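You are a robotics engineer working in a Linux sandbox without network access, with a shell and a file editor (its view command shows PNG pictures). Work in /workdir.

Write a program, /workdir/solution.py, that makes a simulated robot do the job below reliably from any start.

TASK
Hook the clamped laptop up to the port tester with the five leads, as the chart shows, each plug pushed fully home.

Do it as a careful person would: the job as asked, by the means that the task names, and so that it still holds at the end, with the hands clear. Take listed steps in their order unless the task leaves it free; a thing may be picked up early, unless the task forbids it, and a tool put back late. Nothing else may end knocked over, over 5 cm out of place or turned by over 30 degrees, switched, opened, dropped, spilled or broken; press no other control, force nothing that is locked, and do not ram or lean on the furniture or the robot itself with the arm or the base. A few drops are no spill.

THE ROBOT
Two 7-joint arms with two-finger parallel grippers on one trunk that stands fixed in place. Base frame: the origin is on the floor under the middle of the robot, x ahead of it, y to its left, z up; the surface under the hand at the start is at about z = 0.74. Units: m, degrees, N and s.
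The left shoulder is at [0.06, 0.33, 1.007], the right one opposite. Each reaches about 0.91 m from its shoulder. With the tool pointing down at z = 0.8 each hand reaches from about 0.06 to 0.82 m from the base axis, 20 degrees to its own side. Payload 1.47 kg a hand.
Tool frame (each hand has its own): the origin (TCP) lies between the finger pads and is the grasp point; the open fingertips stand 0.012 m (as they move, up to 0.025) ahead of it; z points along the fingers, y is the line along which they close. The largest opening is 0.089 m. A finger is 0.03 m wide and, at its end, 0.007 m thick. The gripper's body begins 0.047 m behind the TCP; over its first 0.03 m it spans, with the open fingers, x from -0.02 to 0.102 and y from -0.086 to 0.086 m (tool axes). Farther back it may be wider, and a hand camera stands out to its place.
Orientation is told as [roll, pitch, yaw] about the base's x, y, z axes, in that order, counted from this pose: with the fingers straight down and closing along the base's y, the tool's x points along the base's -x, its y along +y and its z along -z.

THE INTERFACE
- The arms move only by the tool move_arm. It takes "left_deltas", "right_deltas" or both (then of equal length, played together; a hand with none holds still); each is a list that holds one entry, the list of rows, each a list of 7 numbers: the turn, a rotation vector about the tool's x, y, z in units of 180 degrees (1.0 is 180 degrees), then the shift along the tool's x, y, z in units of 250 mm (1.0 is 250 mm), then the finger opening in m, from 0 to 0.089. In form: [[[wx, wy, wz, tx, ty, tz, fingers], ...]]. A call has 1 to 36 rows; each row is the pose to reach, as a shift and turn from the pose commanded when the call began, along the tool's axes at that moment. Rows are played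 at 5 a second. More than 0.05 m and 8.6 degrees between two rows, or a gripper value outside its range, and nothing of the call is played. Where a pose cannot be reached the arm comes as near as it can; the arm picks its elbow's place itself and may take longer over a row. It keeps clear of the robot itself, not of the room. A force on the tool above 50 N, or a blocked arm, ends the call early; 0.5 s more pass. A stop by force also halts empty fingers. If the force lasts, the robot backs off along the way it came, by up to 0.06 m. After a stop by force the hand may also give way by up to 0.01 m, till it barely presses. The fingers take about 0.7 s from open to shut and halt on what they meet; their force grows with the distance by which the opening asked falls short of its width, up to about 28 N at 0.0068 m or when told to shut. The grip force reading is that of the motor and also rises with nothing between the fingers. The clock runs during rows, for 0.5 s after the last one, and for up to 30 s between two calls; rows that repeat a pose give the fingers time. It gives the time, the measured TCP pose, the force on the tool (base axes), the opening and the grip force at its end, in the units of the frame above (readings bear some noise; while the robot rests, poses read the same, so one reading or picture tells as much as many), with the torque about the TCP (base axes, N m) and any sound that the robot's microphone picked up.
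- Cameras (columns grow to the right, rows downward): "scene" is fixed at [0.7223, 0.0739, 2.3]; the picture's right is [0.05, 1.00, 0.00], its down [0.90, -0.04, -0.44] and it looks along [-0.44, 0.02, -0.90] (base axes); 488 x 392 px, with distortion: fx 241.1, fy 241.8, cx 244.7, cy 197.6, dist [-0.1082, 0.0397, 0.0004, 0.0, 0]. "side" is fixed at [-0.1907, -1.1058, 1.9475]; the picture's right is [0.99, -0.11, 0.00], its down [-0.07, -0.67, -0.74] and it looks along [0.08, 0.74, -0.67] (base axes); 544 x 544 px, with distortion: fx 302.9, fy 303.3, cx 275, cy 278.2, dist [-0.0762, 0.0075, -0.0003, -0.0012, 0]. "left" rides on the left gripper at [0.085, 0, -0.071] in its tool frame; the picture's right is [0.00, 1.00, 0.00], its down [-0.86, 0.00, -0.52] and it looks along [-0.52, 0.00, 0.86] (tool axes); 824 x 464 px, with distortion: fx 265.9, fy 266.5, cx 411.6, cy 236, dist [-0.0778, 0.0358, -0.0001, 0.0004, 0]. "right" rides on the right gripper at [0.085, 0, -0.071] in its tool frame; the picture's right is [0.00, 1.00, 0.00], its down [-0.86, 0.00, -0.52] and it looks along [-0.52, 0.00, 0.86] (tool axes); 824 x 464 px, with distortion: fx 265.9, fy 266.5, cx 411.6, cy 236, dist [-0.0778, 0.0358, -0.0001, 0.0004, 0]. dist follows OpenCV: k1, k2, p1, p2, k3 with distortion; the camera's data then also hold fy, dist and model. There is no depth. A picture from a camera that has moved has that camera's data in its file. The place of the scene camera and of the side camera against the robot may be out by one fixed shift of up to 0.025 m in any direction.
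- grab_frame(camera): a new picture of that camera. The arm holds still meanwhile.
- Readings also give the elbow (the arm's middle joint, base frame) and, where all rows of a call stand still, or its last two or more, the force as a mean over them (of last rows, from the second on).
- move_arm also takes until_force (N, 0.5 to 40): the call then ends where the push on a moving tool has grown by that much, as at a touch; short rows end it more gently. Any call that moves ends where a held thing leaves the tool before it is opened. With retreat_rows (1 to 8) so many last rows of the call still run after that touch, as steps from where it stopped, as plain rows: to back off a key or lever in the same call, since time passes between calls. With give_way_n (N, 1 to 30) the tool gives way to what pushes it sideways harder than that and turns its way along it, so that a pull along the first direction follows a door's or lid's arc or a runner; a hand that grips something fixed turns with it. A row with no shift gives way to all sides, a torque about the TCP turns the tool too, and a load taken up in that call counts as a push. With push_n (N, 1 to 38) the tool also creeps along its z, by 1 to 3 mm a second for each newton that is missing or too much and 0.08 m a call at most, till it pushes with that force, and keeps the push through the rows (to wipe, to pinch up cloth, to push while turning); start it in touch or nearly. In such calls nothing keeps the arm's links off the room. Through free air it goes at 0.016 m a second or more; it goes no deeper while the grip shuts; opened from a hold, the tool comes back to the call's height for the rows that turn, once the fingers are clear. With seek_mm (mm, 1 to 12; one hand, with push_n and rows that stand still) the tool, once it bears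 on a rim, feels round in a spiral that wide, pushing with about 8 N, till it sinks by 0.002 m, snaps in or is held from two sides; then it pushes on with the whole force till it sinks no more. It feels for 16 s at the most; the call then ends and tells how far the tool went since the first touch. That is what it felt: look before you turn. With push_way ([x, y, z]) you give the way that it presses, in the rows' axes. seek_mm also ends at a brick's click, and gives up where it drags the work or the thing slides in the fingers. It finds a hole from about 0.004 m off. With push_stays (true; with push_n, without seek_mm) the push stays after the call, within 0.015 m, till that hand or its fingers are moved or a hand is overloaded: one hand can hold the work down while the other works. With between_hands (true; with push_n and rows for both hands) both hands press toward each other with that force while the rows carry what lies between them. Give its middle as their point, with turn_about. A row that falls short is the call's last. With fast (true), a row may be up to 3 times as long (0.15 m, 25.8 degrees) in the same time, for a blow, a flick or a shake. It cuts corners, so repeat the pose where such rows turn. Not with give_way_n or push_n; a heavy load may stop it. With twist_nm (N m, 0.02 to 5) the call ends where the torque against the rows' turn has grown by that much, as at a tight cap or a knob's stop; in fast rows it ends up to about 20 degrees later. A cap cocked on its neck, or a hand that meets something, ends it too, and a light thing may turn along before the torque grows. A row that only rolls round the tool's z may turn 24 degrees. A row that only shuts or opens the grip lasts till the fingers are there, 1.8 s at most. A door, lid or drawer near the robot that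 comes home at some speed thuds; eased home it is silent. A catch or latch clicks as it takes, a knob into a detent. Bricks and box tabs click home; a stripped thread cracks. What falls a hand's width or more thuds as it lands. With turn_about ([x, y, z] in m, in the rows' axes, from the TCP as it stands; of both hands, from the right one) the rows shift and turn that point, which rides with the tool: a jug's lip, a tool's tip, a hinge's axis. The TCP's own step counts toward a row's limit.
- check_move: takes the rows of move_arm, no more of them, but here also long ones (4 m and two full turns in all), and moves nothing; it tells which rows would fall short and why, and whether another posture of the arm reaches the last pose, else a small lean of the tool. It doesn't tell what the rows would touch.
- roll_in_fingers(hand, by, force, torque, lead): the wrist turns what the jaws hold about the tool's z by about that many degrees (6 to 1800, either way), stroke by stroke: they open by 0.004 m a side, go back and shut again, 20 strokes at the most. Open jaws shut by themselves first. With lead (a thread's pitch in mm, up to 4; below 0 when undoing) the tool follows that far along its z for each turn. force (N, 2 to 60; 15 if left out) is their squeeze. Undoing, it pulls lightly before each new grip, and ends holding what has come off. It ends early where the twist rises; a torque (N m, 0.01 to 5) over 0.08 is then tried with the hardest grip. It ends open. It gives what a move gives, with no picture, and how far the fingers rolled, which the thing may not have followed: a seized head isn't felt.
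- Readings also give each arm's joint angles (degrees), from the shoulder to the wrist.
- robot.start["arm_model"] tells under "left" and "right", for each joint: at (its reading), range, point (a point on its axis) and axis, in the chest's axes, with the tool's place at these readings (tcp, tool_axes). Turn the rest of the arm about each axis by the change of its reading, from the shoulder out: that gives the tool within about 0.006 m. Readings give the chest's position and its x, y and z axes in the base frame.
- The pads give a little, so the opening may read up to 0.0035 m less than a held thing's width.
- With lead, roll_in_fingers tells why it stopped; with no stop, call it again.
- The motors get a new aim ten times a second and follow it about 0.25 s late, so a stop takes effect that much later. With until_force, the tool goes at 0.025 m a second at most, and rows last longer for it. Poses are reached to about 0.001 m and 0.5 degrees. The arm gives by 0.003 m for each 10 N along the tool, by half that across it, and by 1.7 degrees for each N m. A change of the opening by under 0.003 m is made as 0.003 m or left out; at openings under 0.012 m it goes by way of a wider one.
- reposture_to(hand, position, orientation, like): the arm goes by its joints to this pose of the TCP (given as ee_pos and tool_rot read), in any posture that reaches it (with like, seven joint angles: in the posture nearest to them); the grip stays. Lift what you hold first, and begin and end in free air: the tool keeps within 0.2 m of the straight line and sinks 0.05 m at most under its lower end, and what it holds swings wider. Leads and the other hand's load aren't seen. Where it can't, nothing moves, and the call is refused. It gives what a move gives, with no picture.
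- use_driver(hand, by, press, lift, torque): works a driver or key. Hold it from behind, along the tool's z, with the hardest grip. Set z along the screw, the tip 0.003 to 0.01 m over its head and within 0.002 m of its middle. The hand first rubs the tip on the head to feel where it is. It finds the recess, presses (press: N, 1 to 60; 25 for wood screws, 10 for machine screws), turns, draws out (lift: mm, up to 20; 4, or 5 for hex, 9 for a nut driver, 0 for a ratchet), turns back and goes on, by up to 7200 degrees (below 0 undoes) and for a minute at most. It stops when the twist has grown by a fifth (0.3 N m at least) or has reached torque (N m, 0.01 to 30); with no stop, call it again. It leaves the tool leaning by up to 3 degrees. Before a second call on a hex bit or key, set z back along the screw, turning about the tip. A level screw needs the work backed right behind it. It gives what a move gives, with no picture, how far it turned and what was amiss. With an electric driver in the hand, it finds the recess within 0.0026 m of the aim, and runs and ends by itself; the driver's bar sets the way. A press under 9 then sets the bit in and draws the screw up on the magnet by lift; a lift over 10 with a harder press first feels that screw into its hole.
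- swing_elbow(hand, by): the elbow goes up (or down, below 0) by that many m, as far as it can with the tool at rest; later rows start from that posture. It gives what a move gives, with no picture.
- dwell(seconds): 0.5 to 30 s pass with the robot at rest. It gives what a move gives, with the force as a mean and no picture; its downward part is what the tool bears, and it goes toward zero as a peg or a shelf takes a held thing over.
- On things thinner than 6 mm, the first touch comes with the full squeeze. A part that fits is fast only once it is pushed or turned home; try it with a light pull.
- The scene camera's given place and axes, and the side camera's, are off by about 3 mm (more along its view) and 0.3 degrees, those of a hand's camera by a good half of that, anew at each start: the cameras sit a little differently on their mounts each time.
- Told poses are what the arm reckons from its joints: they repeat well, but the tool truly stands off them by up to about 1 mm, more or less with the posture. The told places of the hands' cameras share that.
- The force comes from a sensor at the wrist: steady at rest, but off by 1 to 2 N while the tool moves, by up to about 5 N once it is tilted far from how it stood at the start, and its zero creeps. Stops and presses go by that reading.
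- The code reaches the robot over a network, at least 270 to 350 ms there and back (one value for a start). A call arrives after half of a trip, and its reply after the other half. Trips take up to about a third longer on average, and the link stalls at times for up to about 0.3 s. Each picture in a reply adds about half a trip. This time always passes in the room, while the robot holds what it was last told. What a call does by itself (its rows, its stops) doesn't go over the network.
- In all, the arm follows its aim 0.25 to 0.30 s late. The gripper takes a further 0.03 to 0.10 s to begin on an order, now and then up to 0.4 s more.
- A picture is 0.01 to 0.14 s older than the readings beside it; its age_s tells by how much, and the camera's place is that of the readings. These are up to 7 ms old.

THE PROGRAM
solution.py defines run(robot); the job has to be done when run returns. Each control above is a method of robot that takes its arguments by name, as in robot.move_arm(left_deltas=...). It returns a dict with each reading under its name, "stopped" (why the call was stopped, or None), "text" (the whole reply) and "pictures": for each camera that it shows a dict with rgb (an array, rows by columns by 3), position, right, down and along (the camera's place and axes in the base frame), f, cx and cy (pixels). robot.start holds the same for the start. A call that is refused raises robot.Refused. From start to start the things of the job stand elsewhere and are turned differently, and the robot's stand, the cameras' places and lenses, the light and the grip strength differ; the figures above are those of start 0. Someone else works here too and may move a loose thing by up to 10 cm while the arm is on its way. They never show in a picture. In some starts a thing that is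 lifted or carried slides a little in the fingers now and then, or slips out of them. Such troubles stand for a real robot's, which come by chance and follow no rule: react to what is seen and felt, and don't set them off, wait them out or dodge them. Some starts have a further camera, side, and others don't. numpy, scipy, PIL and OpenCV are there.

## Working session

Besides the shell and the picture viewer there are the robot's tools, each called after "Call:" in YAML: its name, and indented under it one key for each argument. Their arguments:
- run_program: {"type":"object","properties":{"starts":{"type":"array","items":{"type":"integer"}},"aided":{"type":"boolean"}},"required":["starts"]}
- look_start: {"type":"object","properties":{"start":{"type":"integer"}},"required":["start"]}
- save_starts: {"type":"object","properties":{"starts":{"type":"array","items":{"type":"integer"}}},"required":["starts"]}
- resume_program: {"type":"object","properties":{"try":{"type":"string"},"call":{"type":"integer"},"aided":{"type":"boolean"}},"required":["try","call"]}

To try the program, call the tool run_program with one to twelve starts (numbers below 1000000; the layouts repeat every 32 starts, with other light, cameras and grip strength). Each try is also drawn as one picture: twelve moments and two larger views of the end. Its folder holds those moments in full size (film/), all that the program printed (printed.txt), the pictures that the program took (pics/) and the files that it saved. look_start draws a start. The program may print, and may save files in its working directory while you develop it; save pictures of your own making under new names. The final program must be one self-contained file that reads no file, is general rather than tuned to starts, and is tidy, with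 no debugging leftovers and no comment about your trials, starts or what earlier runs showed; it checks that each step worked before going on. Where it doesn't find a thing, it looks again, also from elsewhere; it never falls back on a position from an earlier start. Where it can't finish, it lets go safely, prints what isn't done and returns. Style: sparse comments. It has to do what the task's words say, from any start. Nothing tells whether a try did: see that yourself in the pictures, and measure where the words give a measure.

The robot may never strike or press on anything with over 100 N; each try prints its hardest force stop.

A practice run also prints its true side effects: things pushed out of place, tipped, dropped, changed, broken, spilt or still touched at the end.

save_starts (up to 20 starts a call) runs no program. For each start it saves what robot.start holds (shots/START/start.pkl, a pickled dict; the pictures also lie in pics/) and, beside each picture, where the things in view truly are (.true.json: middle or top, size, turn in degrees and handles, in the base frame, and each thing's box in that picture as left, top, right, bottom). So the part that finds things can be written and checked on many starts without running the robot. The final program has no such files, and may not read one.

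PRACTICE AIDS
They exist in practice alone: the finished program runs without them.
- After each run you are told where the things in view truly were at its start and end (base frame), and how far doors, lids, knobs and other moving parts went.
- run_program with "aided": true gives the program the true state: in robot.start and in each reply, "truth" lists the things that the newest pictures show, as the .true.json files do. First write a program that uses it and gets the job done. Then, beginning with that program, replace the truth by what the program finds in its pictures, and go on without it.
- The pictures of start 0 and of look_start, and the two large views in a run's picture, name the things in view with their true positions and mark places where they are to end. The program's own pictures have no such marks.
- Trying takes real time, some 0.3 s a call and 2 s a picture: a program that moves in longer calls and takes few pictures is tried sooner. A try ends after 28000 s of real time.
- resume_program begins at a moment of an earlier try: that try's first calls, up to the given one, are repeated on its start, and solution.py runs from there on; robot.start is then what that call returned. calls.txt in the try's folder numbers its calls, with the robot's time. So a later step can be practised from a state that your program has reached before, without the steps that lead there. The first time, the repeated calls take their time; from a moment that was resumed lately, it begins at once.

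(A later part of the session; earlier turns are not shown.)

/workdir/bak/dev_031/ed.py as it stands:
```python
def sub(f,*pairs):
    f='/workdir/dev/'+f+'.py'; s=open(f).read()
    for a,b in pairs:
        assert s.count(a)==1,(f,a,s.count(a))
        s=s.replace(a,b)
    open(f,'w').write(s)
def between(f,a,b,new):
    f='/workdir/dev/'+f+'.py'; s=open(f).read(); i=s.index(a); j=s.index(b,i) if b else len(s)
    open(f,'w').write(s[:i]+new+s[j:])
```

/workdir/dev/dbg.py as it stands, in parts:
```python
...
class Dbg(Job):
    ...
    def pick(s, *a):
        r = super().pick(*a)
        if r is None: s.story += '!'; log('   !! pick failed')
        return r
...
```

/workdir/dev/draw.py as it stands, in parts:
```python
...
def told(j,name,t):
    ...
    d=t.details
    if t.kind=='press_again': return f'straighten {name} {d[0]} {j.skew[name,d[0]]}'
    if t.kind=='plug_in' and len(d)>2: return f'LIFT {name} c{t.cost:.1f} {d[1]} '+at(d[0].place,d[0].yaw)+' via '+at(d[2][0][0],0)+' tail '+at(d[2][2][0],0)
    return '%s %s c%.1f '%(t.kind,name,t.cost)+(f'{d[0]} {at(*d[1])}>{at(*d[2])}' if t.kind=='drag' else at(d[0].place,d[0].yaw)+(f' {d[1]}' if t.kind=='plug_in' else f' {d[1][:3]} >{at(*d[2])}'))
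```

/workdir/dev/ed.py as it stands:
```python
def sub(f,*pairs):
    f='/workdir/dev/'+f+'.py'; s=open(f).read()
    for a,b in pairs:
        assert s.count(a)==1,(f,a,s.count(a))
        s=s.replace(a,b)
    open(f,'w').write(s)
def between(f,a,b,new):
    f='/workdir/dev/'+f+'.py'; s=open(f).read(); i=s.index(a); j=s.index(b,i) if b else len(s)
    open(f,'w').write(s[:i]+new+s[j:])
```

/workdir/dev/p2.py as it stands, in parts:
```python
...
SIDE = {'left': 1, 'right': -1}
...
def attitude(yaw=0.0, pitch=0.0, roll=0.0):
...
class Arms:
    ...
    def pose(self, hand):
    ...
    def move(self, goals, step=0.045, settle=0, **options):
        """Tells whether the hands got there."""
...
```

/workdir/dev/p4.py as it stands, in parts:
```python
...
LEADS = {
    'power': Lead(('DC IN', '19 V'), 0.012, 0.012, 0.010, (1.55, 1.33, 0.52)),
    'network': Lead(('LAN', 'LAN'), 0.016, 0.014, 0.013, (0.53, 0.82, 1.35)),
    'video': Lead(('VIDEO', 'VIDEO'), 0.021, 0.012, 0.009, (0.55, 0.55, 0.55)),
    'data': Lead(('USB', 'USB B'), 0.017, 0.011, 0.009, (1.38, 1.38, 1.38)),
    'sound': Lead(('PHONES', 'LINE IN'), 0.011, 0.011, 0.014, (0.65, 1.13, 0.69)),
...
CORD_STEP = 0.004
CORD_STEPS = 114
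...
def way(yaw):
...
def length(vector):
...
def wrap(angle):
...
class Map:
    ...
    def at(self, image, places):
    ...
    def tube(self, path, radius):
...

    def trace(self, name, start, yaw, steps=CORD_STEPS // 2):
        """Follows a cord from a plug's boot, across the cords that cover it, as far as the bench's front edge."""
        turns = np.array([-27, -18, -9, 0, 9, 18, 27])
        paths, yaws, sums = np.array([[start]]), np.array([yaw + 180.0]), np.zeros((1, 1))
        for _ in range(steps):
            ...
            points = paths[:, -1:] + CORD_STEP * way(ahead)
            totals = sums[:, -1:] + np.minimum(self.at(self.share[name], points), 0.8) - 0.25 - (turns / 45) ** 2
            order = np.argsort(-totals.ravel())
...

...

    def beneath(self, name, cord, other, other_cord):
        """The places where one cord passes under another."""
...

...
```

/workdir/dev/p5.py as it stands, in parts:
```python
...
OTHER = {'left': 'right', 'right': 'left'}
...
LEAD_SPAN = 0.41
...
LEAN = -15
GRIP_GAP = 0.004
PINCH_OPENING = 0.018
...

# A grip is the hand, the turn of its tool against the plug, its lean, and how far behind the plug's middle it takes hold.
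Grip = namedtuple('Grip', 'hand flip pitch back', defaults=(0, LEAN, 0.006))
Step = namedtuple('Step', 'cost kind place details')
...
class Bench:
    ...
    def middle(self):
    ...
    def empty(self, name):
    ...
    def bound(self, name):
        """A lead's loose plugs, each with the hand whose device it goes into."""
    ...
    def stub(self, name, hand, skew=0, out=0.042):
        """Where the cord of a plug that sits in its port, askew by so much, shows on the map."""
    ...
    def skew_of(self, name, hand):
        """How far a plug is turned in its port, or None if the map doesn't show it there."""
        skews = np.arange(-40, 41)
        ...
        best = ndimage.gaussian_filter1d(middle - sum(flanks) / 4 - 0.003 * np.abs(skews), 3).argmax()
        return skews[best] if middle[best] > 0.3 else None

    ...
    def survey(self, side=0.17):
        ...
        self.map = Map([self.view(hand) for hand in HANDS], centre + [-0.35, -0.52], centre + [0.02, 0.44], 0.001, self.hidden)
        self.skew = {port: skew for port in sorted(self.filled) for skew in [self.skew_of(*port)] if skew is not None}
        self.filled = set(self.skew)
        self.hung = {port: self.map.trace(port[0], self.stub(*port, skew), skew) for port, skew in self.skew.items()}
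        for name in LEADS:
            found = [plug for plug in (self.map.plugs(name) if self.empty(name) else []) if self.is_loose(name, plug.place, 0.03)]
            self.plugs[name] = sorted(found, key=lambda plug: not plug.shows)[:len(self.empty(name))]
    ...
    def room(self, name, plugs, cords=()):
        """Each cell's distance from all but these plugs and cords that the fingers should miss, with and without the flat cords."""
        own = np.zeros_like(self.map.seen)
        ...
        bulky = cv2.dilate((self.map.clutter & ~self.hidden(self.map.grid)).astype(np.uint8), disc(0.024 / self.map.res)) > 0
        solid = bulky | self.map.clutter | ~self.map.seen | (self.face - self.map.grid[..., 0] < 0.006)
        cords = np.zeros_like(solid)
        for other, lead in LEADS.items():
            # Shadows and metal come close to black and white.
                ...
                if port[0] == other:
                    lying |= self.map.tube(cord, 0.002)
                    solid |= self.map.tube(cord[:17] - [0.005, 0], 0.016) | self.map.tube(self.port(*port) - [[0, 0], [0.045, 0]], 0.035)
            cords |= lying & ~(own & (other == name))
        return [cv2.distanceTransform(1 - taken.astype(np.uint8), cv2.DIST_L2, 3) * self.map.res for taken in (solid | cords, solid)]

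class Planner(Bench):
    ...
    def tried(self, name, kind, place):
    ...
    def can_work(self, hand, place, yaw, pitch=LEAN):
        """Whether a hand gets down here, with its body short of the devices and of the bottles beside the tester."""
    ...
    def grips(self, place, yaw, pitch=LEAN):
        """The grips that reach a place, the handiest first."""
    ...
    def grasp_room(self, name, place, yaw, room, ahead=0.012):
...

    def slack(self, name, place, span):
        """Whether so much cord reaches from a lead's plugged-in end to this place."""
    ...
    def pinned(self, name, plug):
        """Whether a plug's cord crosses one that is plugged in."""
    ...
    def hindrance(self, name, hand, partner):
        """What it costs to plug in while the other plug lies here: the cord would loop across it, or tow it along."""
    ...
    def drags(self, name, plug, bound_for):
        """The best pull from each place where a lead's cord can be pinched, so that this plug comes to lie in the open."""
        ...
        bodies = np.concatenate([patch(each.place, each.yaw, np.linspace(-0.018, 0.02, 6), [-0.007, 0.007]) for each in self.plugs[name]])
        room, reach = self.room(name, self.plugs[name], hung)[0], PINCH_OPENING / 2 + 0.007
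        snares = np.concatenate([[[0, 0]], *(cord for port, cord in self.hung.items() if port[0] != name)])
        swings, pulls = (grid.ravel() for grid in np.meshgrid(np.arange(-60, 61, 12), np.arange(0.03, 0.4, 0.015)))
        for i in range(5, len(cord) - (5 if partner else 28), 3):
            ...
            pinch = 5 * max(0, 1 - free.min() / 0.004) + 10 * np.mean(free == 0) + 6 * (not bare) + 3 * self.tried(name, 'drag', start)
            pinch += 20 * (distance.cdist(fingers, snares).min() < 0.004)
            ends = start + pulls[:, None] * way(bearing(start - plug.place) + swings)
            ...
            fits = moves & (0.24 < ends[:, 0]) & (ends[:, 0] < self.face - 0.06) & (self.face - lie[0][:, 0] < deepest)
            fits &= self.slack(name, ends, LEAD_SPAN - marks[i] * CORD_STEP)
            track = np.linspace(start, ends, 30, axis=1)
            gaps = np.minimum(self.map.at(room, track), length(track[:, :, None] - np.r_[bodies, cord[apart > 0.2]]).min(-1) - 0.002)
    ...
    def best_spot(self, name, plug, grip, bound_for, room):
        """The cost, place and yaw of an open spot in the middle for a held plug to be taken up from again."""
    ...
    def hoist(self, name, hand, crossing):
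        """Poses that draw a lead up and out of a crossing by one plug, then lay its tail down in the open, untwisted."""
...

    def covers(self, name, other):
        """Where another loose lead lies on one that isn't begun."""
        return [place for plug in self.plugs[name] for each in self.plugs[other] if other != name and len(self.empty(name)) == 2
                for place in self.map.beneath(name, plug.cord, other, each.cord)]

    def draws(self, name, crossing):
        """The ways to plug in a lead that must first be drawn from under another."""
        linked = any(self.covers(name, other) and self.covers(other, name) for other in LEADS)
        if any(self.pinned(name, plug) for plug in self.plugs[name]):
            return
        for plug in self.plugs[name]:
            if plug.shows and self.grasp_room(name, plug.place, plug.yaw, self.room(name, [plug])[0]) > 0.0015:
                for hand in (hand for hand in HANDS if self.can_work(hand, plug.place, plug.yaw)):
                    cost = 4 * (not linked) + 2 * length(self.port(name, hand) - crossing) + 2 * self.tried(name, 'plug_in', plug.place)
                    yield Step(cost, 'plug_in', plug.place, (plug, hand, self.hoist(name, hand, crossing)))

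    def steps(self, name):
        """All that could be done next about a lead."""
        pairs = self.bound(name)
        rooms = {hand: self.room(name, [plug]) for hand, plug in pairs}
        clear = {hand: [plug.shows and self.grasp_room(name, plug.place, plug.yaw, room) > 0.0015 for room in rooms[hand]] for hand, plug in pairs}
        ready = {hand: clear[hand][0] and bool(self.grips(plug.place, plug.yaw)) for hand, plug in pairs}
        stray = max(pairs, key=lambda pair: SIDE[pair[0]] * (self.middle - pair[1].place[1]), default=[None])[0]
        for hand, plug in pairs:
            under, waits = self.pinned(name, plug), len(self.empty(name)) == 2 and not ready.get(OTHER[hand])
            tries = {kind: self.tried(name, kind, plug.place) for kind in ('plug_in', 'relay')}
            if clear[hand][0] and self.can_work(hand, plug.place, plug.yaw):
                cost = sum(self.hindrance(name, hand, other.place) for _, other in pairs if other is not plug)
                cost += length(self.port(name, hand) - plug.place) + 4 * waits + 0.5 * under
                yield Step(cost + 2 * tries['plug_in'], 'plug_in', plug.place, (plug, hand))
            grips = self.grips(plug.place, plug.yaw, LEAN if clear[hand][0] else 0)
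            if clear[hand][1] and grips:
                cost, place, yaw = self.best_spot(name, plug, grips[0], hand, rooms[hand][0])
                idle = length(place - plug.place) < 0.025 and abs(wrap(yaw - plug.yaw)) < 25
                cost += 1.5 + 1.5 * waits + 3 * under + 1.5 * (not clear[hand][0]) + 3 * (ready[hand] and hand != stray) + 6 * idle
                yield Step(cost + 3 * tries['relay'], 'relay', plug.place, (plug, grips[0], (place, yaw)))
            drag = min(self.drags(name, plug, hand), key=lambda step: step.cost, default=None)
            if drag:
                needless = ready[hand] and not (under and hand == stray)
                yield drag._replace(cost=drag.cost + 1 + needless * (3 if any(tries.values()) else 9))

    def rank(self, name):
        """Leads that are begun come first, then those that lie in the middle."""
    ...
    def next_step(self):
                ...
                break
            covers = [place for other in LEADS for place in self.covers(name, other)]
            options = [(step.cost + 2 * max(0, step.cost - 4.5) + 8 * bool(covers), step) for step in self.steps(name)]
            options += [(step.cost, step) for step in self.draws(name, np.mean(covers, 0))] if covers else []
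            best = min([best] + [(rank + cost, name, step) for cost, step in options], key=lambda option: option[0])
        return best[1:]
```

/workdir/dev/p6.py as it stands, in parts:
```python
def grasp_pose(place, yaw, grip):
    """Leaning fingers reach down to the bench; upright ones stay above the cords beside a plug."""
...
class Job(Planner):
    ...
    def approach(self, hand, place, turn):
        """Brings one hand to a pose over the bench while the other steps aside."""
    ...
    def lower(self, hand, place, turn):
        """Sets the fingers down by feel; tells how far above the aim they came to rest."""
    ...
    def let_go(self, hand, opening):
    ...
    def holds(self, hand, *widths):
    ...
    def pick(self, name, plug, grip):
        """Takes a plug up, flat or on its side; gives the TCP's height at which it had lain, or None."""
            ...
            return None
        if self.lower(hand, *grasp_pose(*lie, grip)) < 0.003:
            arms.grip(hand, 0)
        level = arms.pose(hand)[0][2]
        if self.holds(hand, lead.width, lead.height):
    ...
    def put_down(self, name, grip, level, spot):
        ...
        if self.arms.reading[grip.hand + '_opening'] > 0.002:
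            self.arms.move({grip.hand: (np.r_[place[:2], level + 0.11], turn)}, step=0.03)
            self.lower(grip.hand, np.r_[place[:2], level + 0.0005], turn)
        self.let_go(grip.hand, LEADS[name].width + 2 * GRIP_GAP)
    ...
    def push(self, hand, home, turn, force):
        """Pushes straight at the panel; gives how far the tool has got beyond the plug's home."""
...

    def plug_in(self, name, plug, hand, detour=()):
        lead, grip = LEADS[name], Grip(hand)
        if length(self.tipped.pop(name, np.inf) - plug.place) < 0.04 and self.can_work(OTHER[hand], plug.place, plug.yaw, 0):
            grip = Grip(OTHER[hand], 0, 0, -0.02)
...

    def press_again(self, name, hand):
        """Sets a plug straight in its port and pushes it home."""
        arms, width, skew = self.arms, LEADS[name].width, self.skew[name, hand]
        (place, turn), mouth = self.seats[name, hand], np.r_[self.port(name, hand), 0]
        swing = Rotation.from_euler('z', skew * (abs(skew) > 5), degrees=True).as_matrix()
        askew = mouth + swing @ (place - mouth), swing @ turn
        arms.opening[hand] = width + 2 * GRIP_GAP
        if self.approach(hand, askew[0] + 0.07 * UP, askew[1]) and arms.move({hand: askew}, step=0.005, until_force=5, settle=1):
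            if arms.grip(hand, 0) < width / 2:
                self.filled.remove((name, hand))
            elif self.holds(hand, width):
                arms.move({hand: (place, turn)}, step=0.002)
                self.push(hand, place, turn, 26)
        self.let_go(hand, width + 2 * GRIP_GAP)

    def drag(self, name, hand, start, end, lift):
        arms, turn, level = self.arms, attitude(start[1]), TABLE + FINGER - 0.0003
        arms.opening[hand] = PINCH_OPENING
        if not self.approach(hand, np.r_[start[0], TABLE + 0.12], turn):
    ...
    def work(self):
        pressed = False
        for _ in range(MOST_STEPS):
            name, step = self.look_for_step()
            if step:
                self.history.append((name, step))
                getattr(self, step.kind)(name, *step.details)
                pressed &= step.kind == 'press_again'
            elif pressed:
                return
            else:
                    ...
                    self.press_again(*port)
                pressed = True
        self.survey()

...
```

View /workdir/v/a.png

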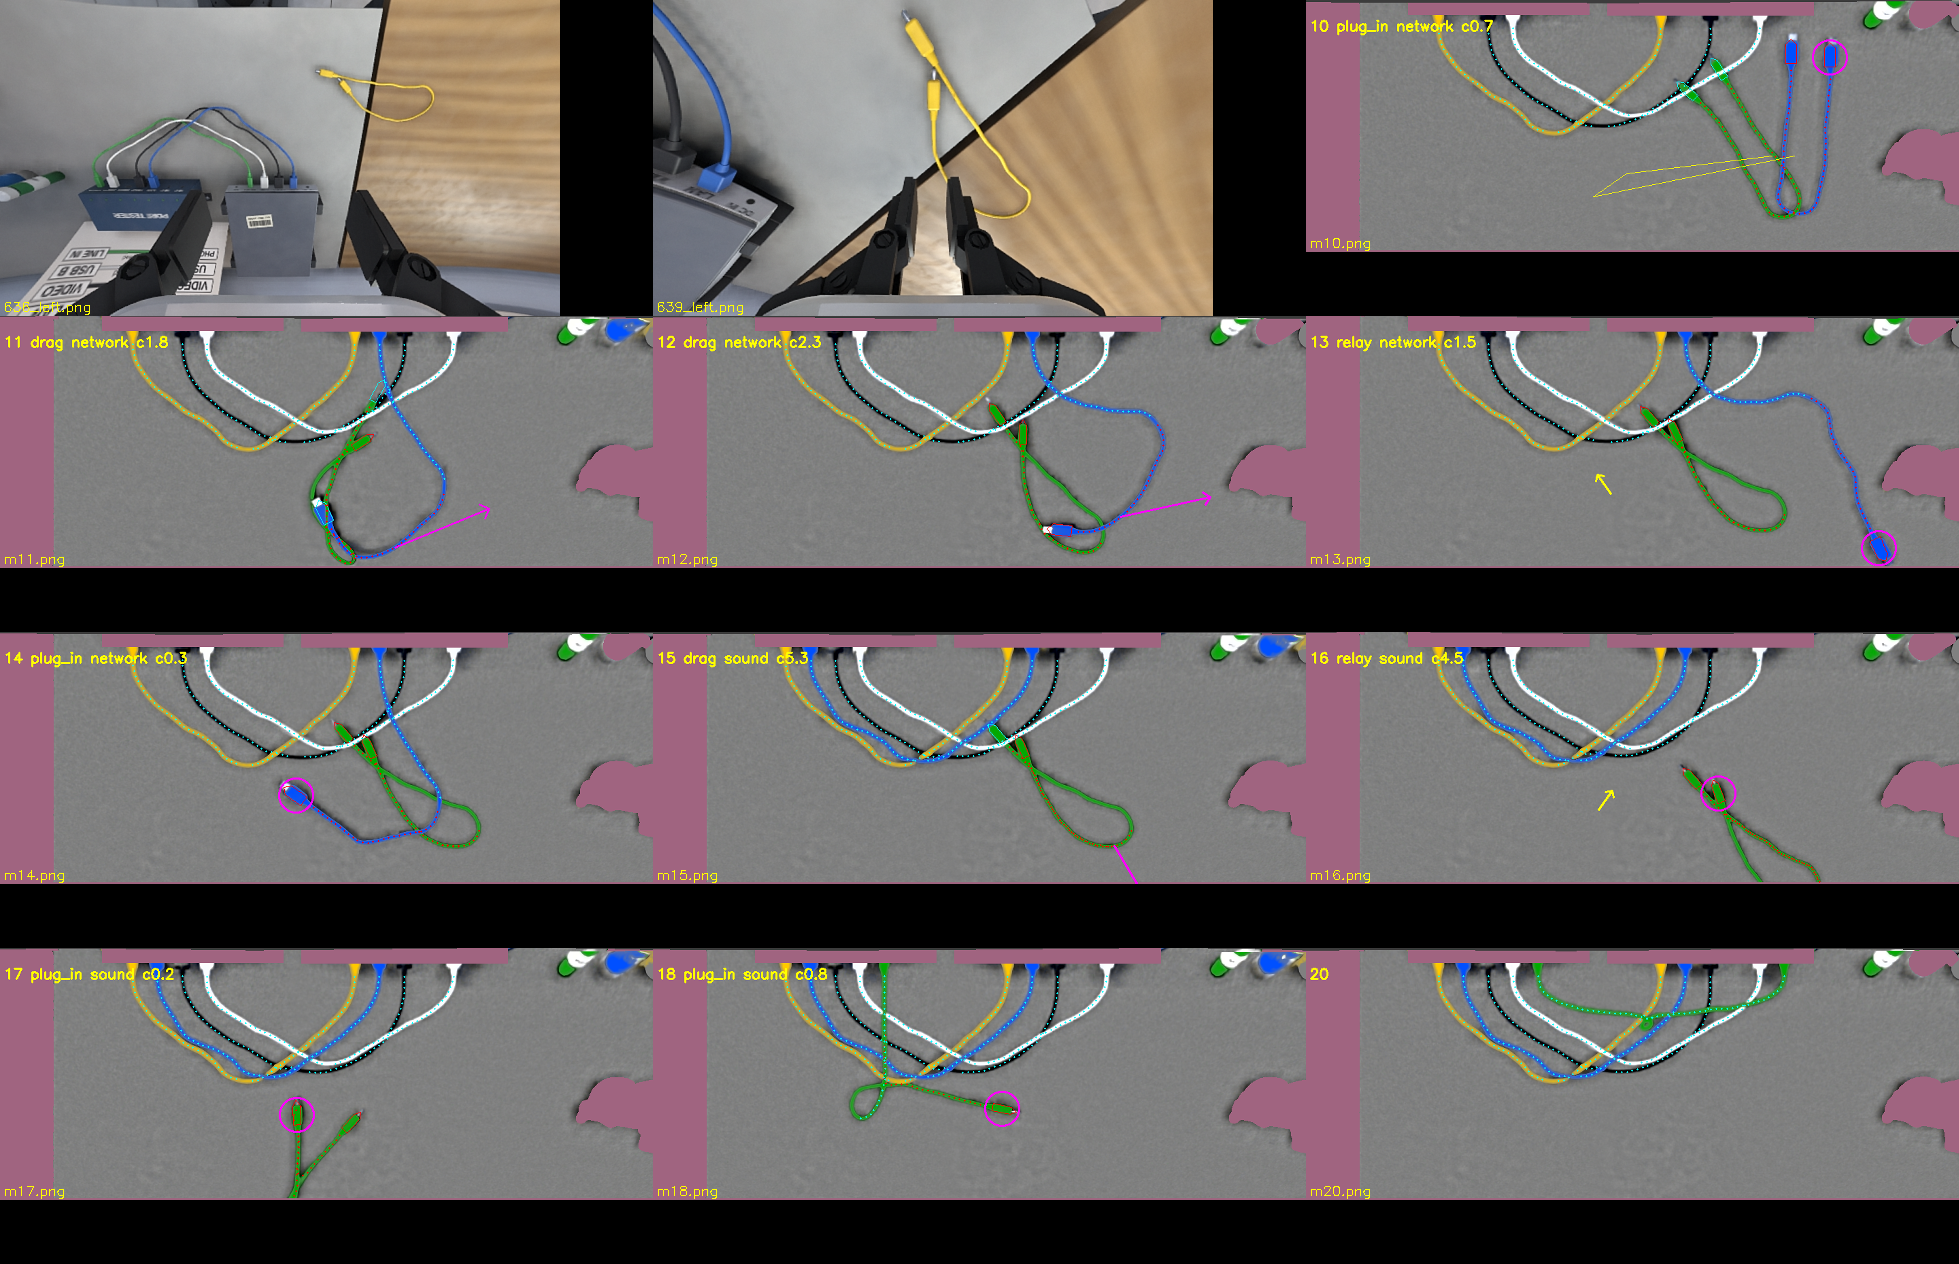

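```bash
cd /workdir && cat > /tmp/e1.py <<'E'
import sys; sys.path.insert(0,'dev')
from ed import *
sub('p4',
("    def trace(self, name, start, yaw, steps=CORD_STEPS // 2):","    def trace(self, name, start, yaw, steps=CORD_STEPS // 2, shun=False):"),
("        turns = np.array([-27, -18, -9, 0, 9, 18, 27])\n","        turns, share = np.array([-27, -18, -9, 0, 9, 18, 27]), np.where(shun, 0, self.share[name])\n"),
("np.minimum(self.at(self.share[name], points), 0.8)","np.minimum(self.at(share, points), 0.8)"),
("    def beneath(",'''    def part(self, name, first, second):
        """The second plug of a lead, its cord traced anew if it has run onto the first one's."""
        if np.sum(distance.cdist(first.cord[:48], second.cord[:48]).min(0) < 0.003) < 8:
            return second
        return second._replace(cord=self.trace(name, second.cord[0], second.yaw, shun=self.tube(first.cord[:52], 0.003)))

    def beneath('''))
between('p5','        self.skew = {port: skew','        for name in LEADS:\n            found','''        self.skew, self.hung = {}, {}
        for port in sorted(self.filled):
            skew, shows = self.skew_of(*port)
            cord = self.map.trace(port[0], self.stub(*port, skew), skew)
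            if shows and cord[0, 0] - cord[:, 0].min() > 0.02:
                self.skew[port], self.hung[port] = skew, cord
        self.filled = set(self.hung)
''')
sub('p5',
('"""How far a plug is turned in its port, or None if the map doesn\'t show it there."""','"""How far a plug is turned in its port, and whether the map shows it there at all."""'),
("return skews[best] if middle[best] > 0.3 else None","return skews[best], middle[best] > 0.3"),
("""        for name in LEADS:
            lacking =""","""            self.plugs[name][1:] = [self.map.part(name, self.plugs[name][0], plug) for plug in self.plugs[name][1:]]
        for name in LEADS:
            lacking ="""),
("# A grip is the hand, the turn of its tool against the plug, its lean, and how far behind the plug's middle it takes hold.\nGrip = namedtuple('Grip', 'hand flip pitch back', defaults=(0, LEAN, 0.006))",
 "# A grip is the hand, the turn of its tool against the plug, its lean, how far behind the plug's middle it takes hold,\n# and how far ahead of that the fingers come down to slide in round the plug.\nGrip = namedtuple('Grip', 'hand flip pitch back run_in', defaults=(0, LEAN, 0.006, 0))"),
('''"""Each cell's distance from all but these plugs and cords that the fingers should miss, with and without the flat cords."""''',
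 '''"""Each cell's distance from all but these plugs and cords: from anything, from solid things, and from what mustn't be shoved."""'''),
("""        solid = bulky | self.map.clutter | ~self.map.seen | (self.face - self.map.grid[..., 0] < 0.006)
        cords = np.zeros_like(solid)
""","""        fixed = bulky | self.map.clutter | ~self.map.seen | (self.face - self.map.grid[..., 0] < 0.006)
        solid, cords = fixed.copy(), np.zeros_like(fixed)
"""),
("""                    lying |= self.map.tube(cord, 0.002)
                    solid |= self.map.tube(cord[:17] - [0.005, 0], 0.016) | self.map.tube(self.port(*port) - [[0, 0], [0.045, 0]], 0.035)
""","""                    raised = self.map.tube(cord[:17] - [0.005, 0], 0.016) | self.map.tube(self.port(*port) - [[0, 0], [0.045, 0]], 0.035)
                    lying |= self.map.tube(cord, 0.002)
                    fixed |= raised | (self.map.tube(cord, 0.002) & (other != name))
                    solid |= raised
"""),
("for taken in (solid | cords, solid)]","for taken in (solid | cords, solid, fixed)]"),
("        room, reach = self.room(name, self.plugs[name], hung)[0], PINCH_OPENING / 2 + 0.007\n","        (room, _, safe), reach = self.room(name, self.plugs[name], hung), PINCH_OPENING / 2 + 0.007\n"),
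("        snares = np.concatenate([[[0, 0]], *(cord for port, cord in self.hung.items() if port[0] != name)])\n",""),
("20 * (distance.cdist(fingers, snares).min() < 0.004)","20 * (self.map.at(safe, np.maximum(fingers, brink)).min() < 0.002)"),
("        swings, pulls = (grid","        brink = [self.face - 0.32, -np.inf]\n        swings, pulls = (grid"),
("            fits &= self.slack(name, ends, LEAD_SPAN - marks[i] * CORD_STEP)\n","            fits &= self.slack(name, ends, LEAD_SPAN - marks[i] * CORD_STEP) & (self.map.at(safe, np.maximum(ends, brink)) > 0.02)\n"),
("    def slack(",'''    def takes(self, name, plug, rooms):
        """The grips that get round a plug, with what each costs, the best first."""
        aheads = np.array([0, 0.015, 0.03, 0.045])
        free, flat, safe = (self.grasp_room(name, plug.place + np.outer(aheads, way(plug.yaw)), plug.yaw, room) > 0.0015 for room in rooms)
        kinds = [(3.5 * (ahead > 0), LEAN, ahead) for ahead in aheads[free & np.minimum.accumulate(safe)][:1]] + [(1.5, 0, 0)] * int(flat[0])
        return [(cost, grip._replace(run_in=ahead)) for cost, pitch, ahead in sorted(kinds) for grip in self.grips(plug.place, plug.yaw, pitch)
                if plug.shows and self.can_work(grip.hand, plug.place + ahead * way(plug.yaw), plug.yaw + grip.flip, pitch)]

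    def slack('''),
)
between('p5','    def covers(','    def rank(','''    def covers(self, name, other):
        """Where a loose lead, or its own other half, lies across one that isn't begun."""
        plugs = self.plugs[name] * (len(self.empty(name)) == 2)
        if other != name:
            return [place for plug in plugs for each in self.plugs[other] for place in self.map.beneath(name, plug.cord, other, each.cord)]
        return [place for plug in plugs[1:] for place in plug.cord[:45] if length(plugs[0].cord[:45] - place).min() < 0.008][:1]

    def draws(self, name):
        """The ways to plug in a lead after drawing it out of a tangle."""
        crossings = [place for other in LEADS for place in self.covers(name, other)]
        if not crossings or any(self.pinned(name, plug) for plug in self.plugs[name]):
            return
        crossing, linked = np.mean(crossings, 0), any(self.covers(name, other) and self.covers(other, name) for other in LEADS)
        for plug in self.plugs[name]:
            for cost, grip in self.takes(name, plug, self.room(name, [plug])):
                if grip.pitch and not grip.flip:
                    cost += 2 * length(self.port(name, grip.hand) - crossing) + 2 * self.tried(name, 'plug_in', plug.place)
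                    yield Step(cost + (-0.5 if linked else 4), 'plug_in', plug.place, (plug, grip, self.hoist(name, grip.hand, crossing)))

    def steps(self, name):
        """All else that could be done next about a lead."""
        pairs = self.bound(name)
        rooms = {hand: self.room(name, [plug]) for hand, plug in pairs}
        takes = {hand: self.takes(name, plug, rooms[hand]) for hand, plug in pairs}
        ready = {hand: any(cost == 0 for cost, _ in takes[hand]) for hand in takes}
        stray = max(pairs, key=lambda pair: SIDE[pair[0]] * (self.middle - pair[1].place[1]), default=[None])[0]
        for hand, plug in pairs:
            under, waits = self.pinned(name, plug), len(self.empty(name)) == 2 and not ready.get(OTHER[hand])
            tries = {kind: self.tried(name, kind, plug.place) for kind in ('plug_in', 'relay')}
            for cost, grip in takes[hand]:
                if grip.hand == hand and grip.pitch and not grip.flip:
                    cost += sum(self.hindrance(name, hand, other.place) for _, other in pairs if other is not plug)
                    cost += length(self.port(name, hand) - plug.place) + 4 * waits + 0.5 * under
                    yield Step(cost + 2 * tries['plug_in'], 'plug_in', plug.place, (plug, grip))
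            if takes[hand]:
                effort, grip = takes[hand][tries['relay'] % len(takes[hand])]
                cost, place, yaw = self.best_spot(name, plug, grip, hand, rooms[hand][0])
                idle = length(place - plug.place) < 0.025 and abs(wrap(yaw - plug.yaw)) < 25
                cost += effort + 1.5 + 1.5 * waits + 3 * under + 3 * (ready[hand] and hand != stray) + 6 * idle
                yield Step(cost + 3 * tries['relay'], 'relay', plug.place, (plug, grip, (place, yaw)))
            drag = min(self.drags(name, plug, hand), key=lambda step: step.cost, default=None)
            if drag:
                needless = ready[hand] and not (under and hand == stray)
                yield drag._replace(cost=drag.cost + 1 + needless * (3 if any(tries.values()) else 9))

''')
between('p5','            covers = [place for other','            best = min(','''            covered = any(self.covers(name, other) for other in LEADS if other != name)
            options = [(step.cost + 2 * max(0, step.cost - 4.5) + 8 * covered, step) for step in self.steps(name)]
            options += [(step.cost, step) for step in self.draws(name)]
''')
sub('p6',
("""        if self.lower(hand, *grasp_pose(*lie, grip)) < 0.003:
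            arms.grip(hand, 0)
""","""        place, turn = grasp_pose(*lie, grip)
        rest = self.lower(hand, place + np.r_[grip.run_in * way(lie[1]), 0], turn)
        if rest < 0.003 and (not grip.run_in or arms.move({hand: (place + (rest + 0.001) * UP, turn)}, step=0.004, until_force=7, settle=1)):
            arms.grip(hand, 0)
"""),
("""            self.arms.move({grip.hand: (np.r_[place[:2], level + 0.11], turn)}, step=0.03)
""","""            halfway = attitude((self.arms.reading[grip.hand + '_tool_rot'][2] + wrap(spot[1] + grip.flip)) / 2, grip.pitch)
            self.arms.move({grip.hand: (np.r_[(self.arms.pose(grip.hand)[0] + place)[:2] / 2, level + 0.11], halfway)}, step=0.03)
            self.arms.move({grip.hand: (np.r_[place[:2], level + 0.11], turn)}, step=0.03)
"""),
("""    def plug_in(self, name, plug, hand, detour=()):
        lead, grip = LEADS[name], Grip(hand)
""","""    def plug_in(self, name, plug, grip, detour=()):
        lead, hand = LEADS[name], grip.hand
"""),
("""        pressed = False
""","""        pressed, pops = False, 0
"""),
("""            if step:
                self.history""","""            if step and self.arms.sounds.count('pop') == pops:
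                self.history"""),
("""            elif pressed:
""","""            elif pressed and not step:
"""),
("""                pressed = True
""","""                pressed, pops = True, self.arms.sounds.count('pop')
"""),
)
between('p6','    def press_again(','    def drag(','''    def press_again(self, name, hand):
        """Sets a plug straight in its port and pushes it home; counts the port as empty if the fingers find nothing there."""
        arms, width, skew = self.arms, LEADS[name].width, self.skew[name, hand]
        (place, turn), mouth = self.seats[name, hand], np.r_[self.port(name, hand), 0]
        arms.opening[hand] = width + 2 * GRIP_GAP
        for angle in (skew, 0) if abs(skew) > 5 else (0,):
            swing = Rotation.from_euler('z', angle, degrees=True).as_matrix()
            askew = mouth + swing @ (place - mouth), swing @ turn
            if self.approach(hand, askew[0] + 0.07 * UP, askew[1]) and arms.move({hand: askew}, step=0.005, until_force=5, settle=1):
                if arms.grip(hand, 0) < width / 2:
                    self.filled.remove((name, hand))
                elif self.holds(hand, width):
                    arms.move({hand: (place, turn)}, step=0.002)
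                    self.push(hand, place, turn, 26)
                break
        self.let_go(hand, width + 2 * GRIP_GAP)

''')
sub('draw',("c{t.cost:.1f} {d[1]} '","c{t.cost:.1f} {d[1].hand} {d[1].run_in} '"),("(f' {d[1]}' if t.kind=='plug_in' else f' {d[1][:3]} >{at(*d[2])}')","(f' {d[1].hand} {d[1].run_in or \"\"}' if t.kind=='plug_in' else f' {d[1][:3]} {d[1].run_in or \"\"} >{at(*d[2])}')"))
sub('dbg',("        r = super().pick(*a)\n","        r = super().pick(*a); s.story += '~' * bool(a[2].run_in)\n"))
E
python /tmp/e1.py; python dev/t10.py 035_start47:8,10,15,17,18,19 035_start105:10,15,17 035_start68:11,15,16,17,20 035_start45:1
```

```text
start47 8  drag power c1.8 left (0.32 0.18 3)>(0.37 0.20 3) 0.9 1.4
start47 10  drag power c2.3 left (0.30 0.14 0)>(0.37 0.09 25) 0.9 1.1
start47 15  drag power c2.3 left (0.30 0.14 0)>(0.37 0.09 25) 0.7 1.1
start47 17  LIFT power c3.5 left 0.03 (0.20 0.14 -28) via (0.21 0.16 0) tail (0.27 -0.00 0) 0.7 1.1
start47 18  LIFT power c3.8 right 0.03 (0.22 0.19 -50) via (0.21 0.21 0) tail (0.27 0.05 0) 0.8 1.1
start47 19  relay power c6.5 (0.25 0.25 -76) ('left', 180, -15) 0.015 >(0.23 0.00 -35) 0.8 0.4
tart105 10  drag power c2.7 left (0.18 -0.04 34)>(0.30 -0.32 41) 1.0 3.0
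tart105 15  LIFT video c0.0 right 0.0 (0.21 -0.09 31) via (0.21 -0.15 0) tail (0.27 -0.00 0) 1.2 1.2
tart105 17 {('video', 'left')} drag power c1.7 right (0.32 -0.25 -55)>(0.20 -0.26 -24) 1.2 2.6
start68 11  drag network c1.8 right (0.32 -0.14 -61)>(0.26 -0.28 -34) 0.9 0.4
start68 15  drag sound c2.2 left (0.23 -0.14 34)>(0.28 -0.24 53) 0.8 1.5
start68 16  LIFT sound c3.5 right 0.045 (0.22 -0.17 20) via (0.21 -0.17 0) tail (0.27 -0.00 0) 0.7 1.1
start68 17  LIFT sound c0.2 left 0.0 (0.24 -0.08 -42) via (0.21 0.00 0) tail (0.27 -0.03 0) 0.7 0.7
start68 20  None 0.5 0.0
start45 1  relay video c3.4 (0.27 0.01 -77) ('right', 0, 0)  >(0.13 0.00 -35) 1.4 0.4
```

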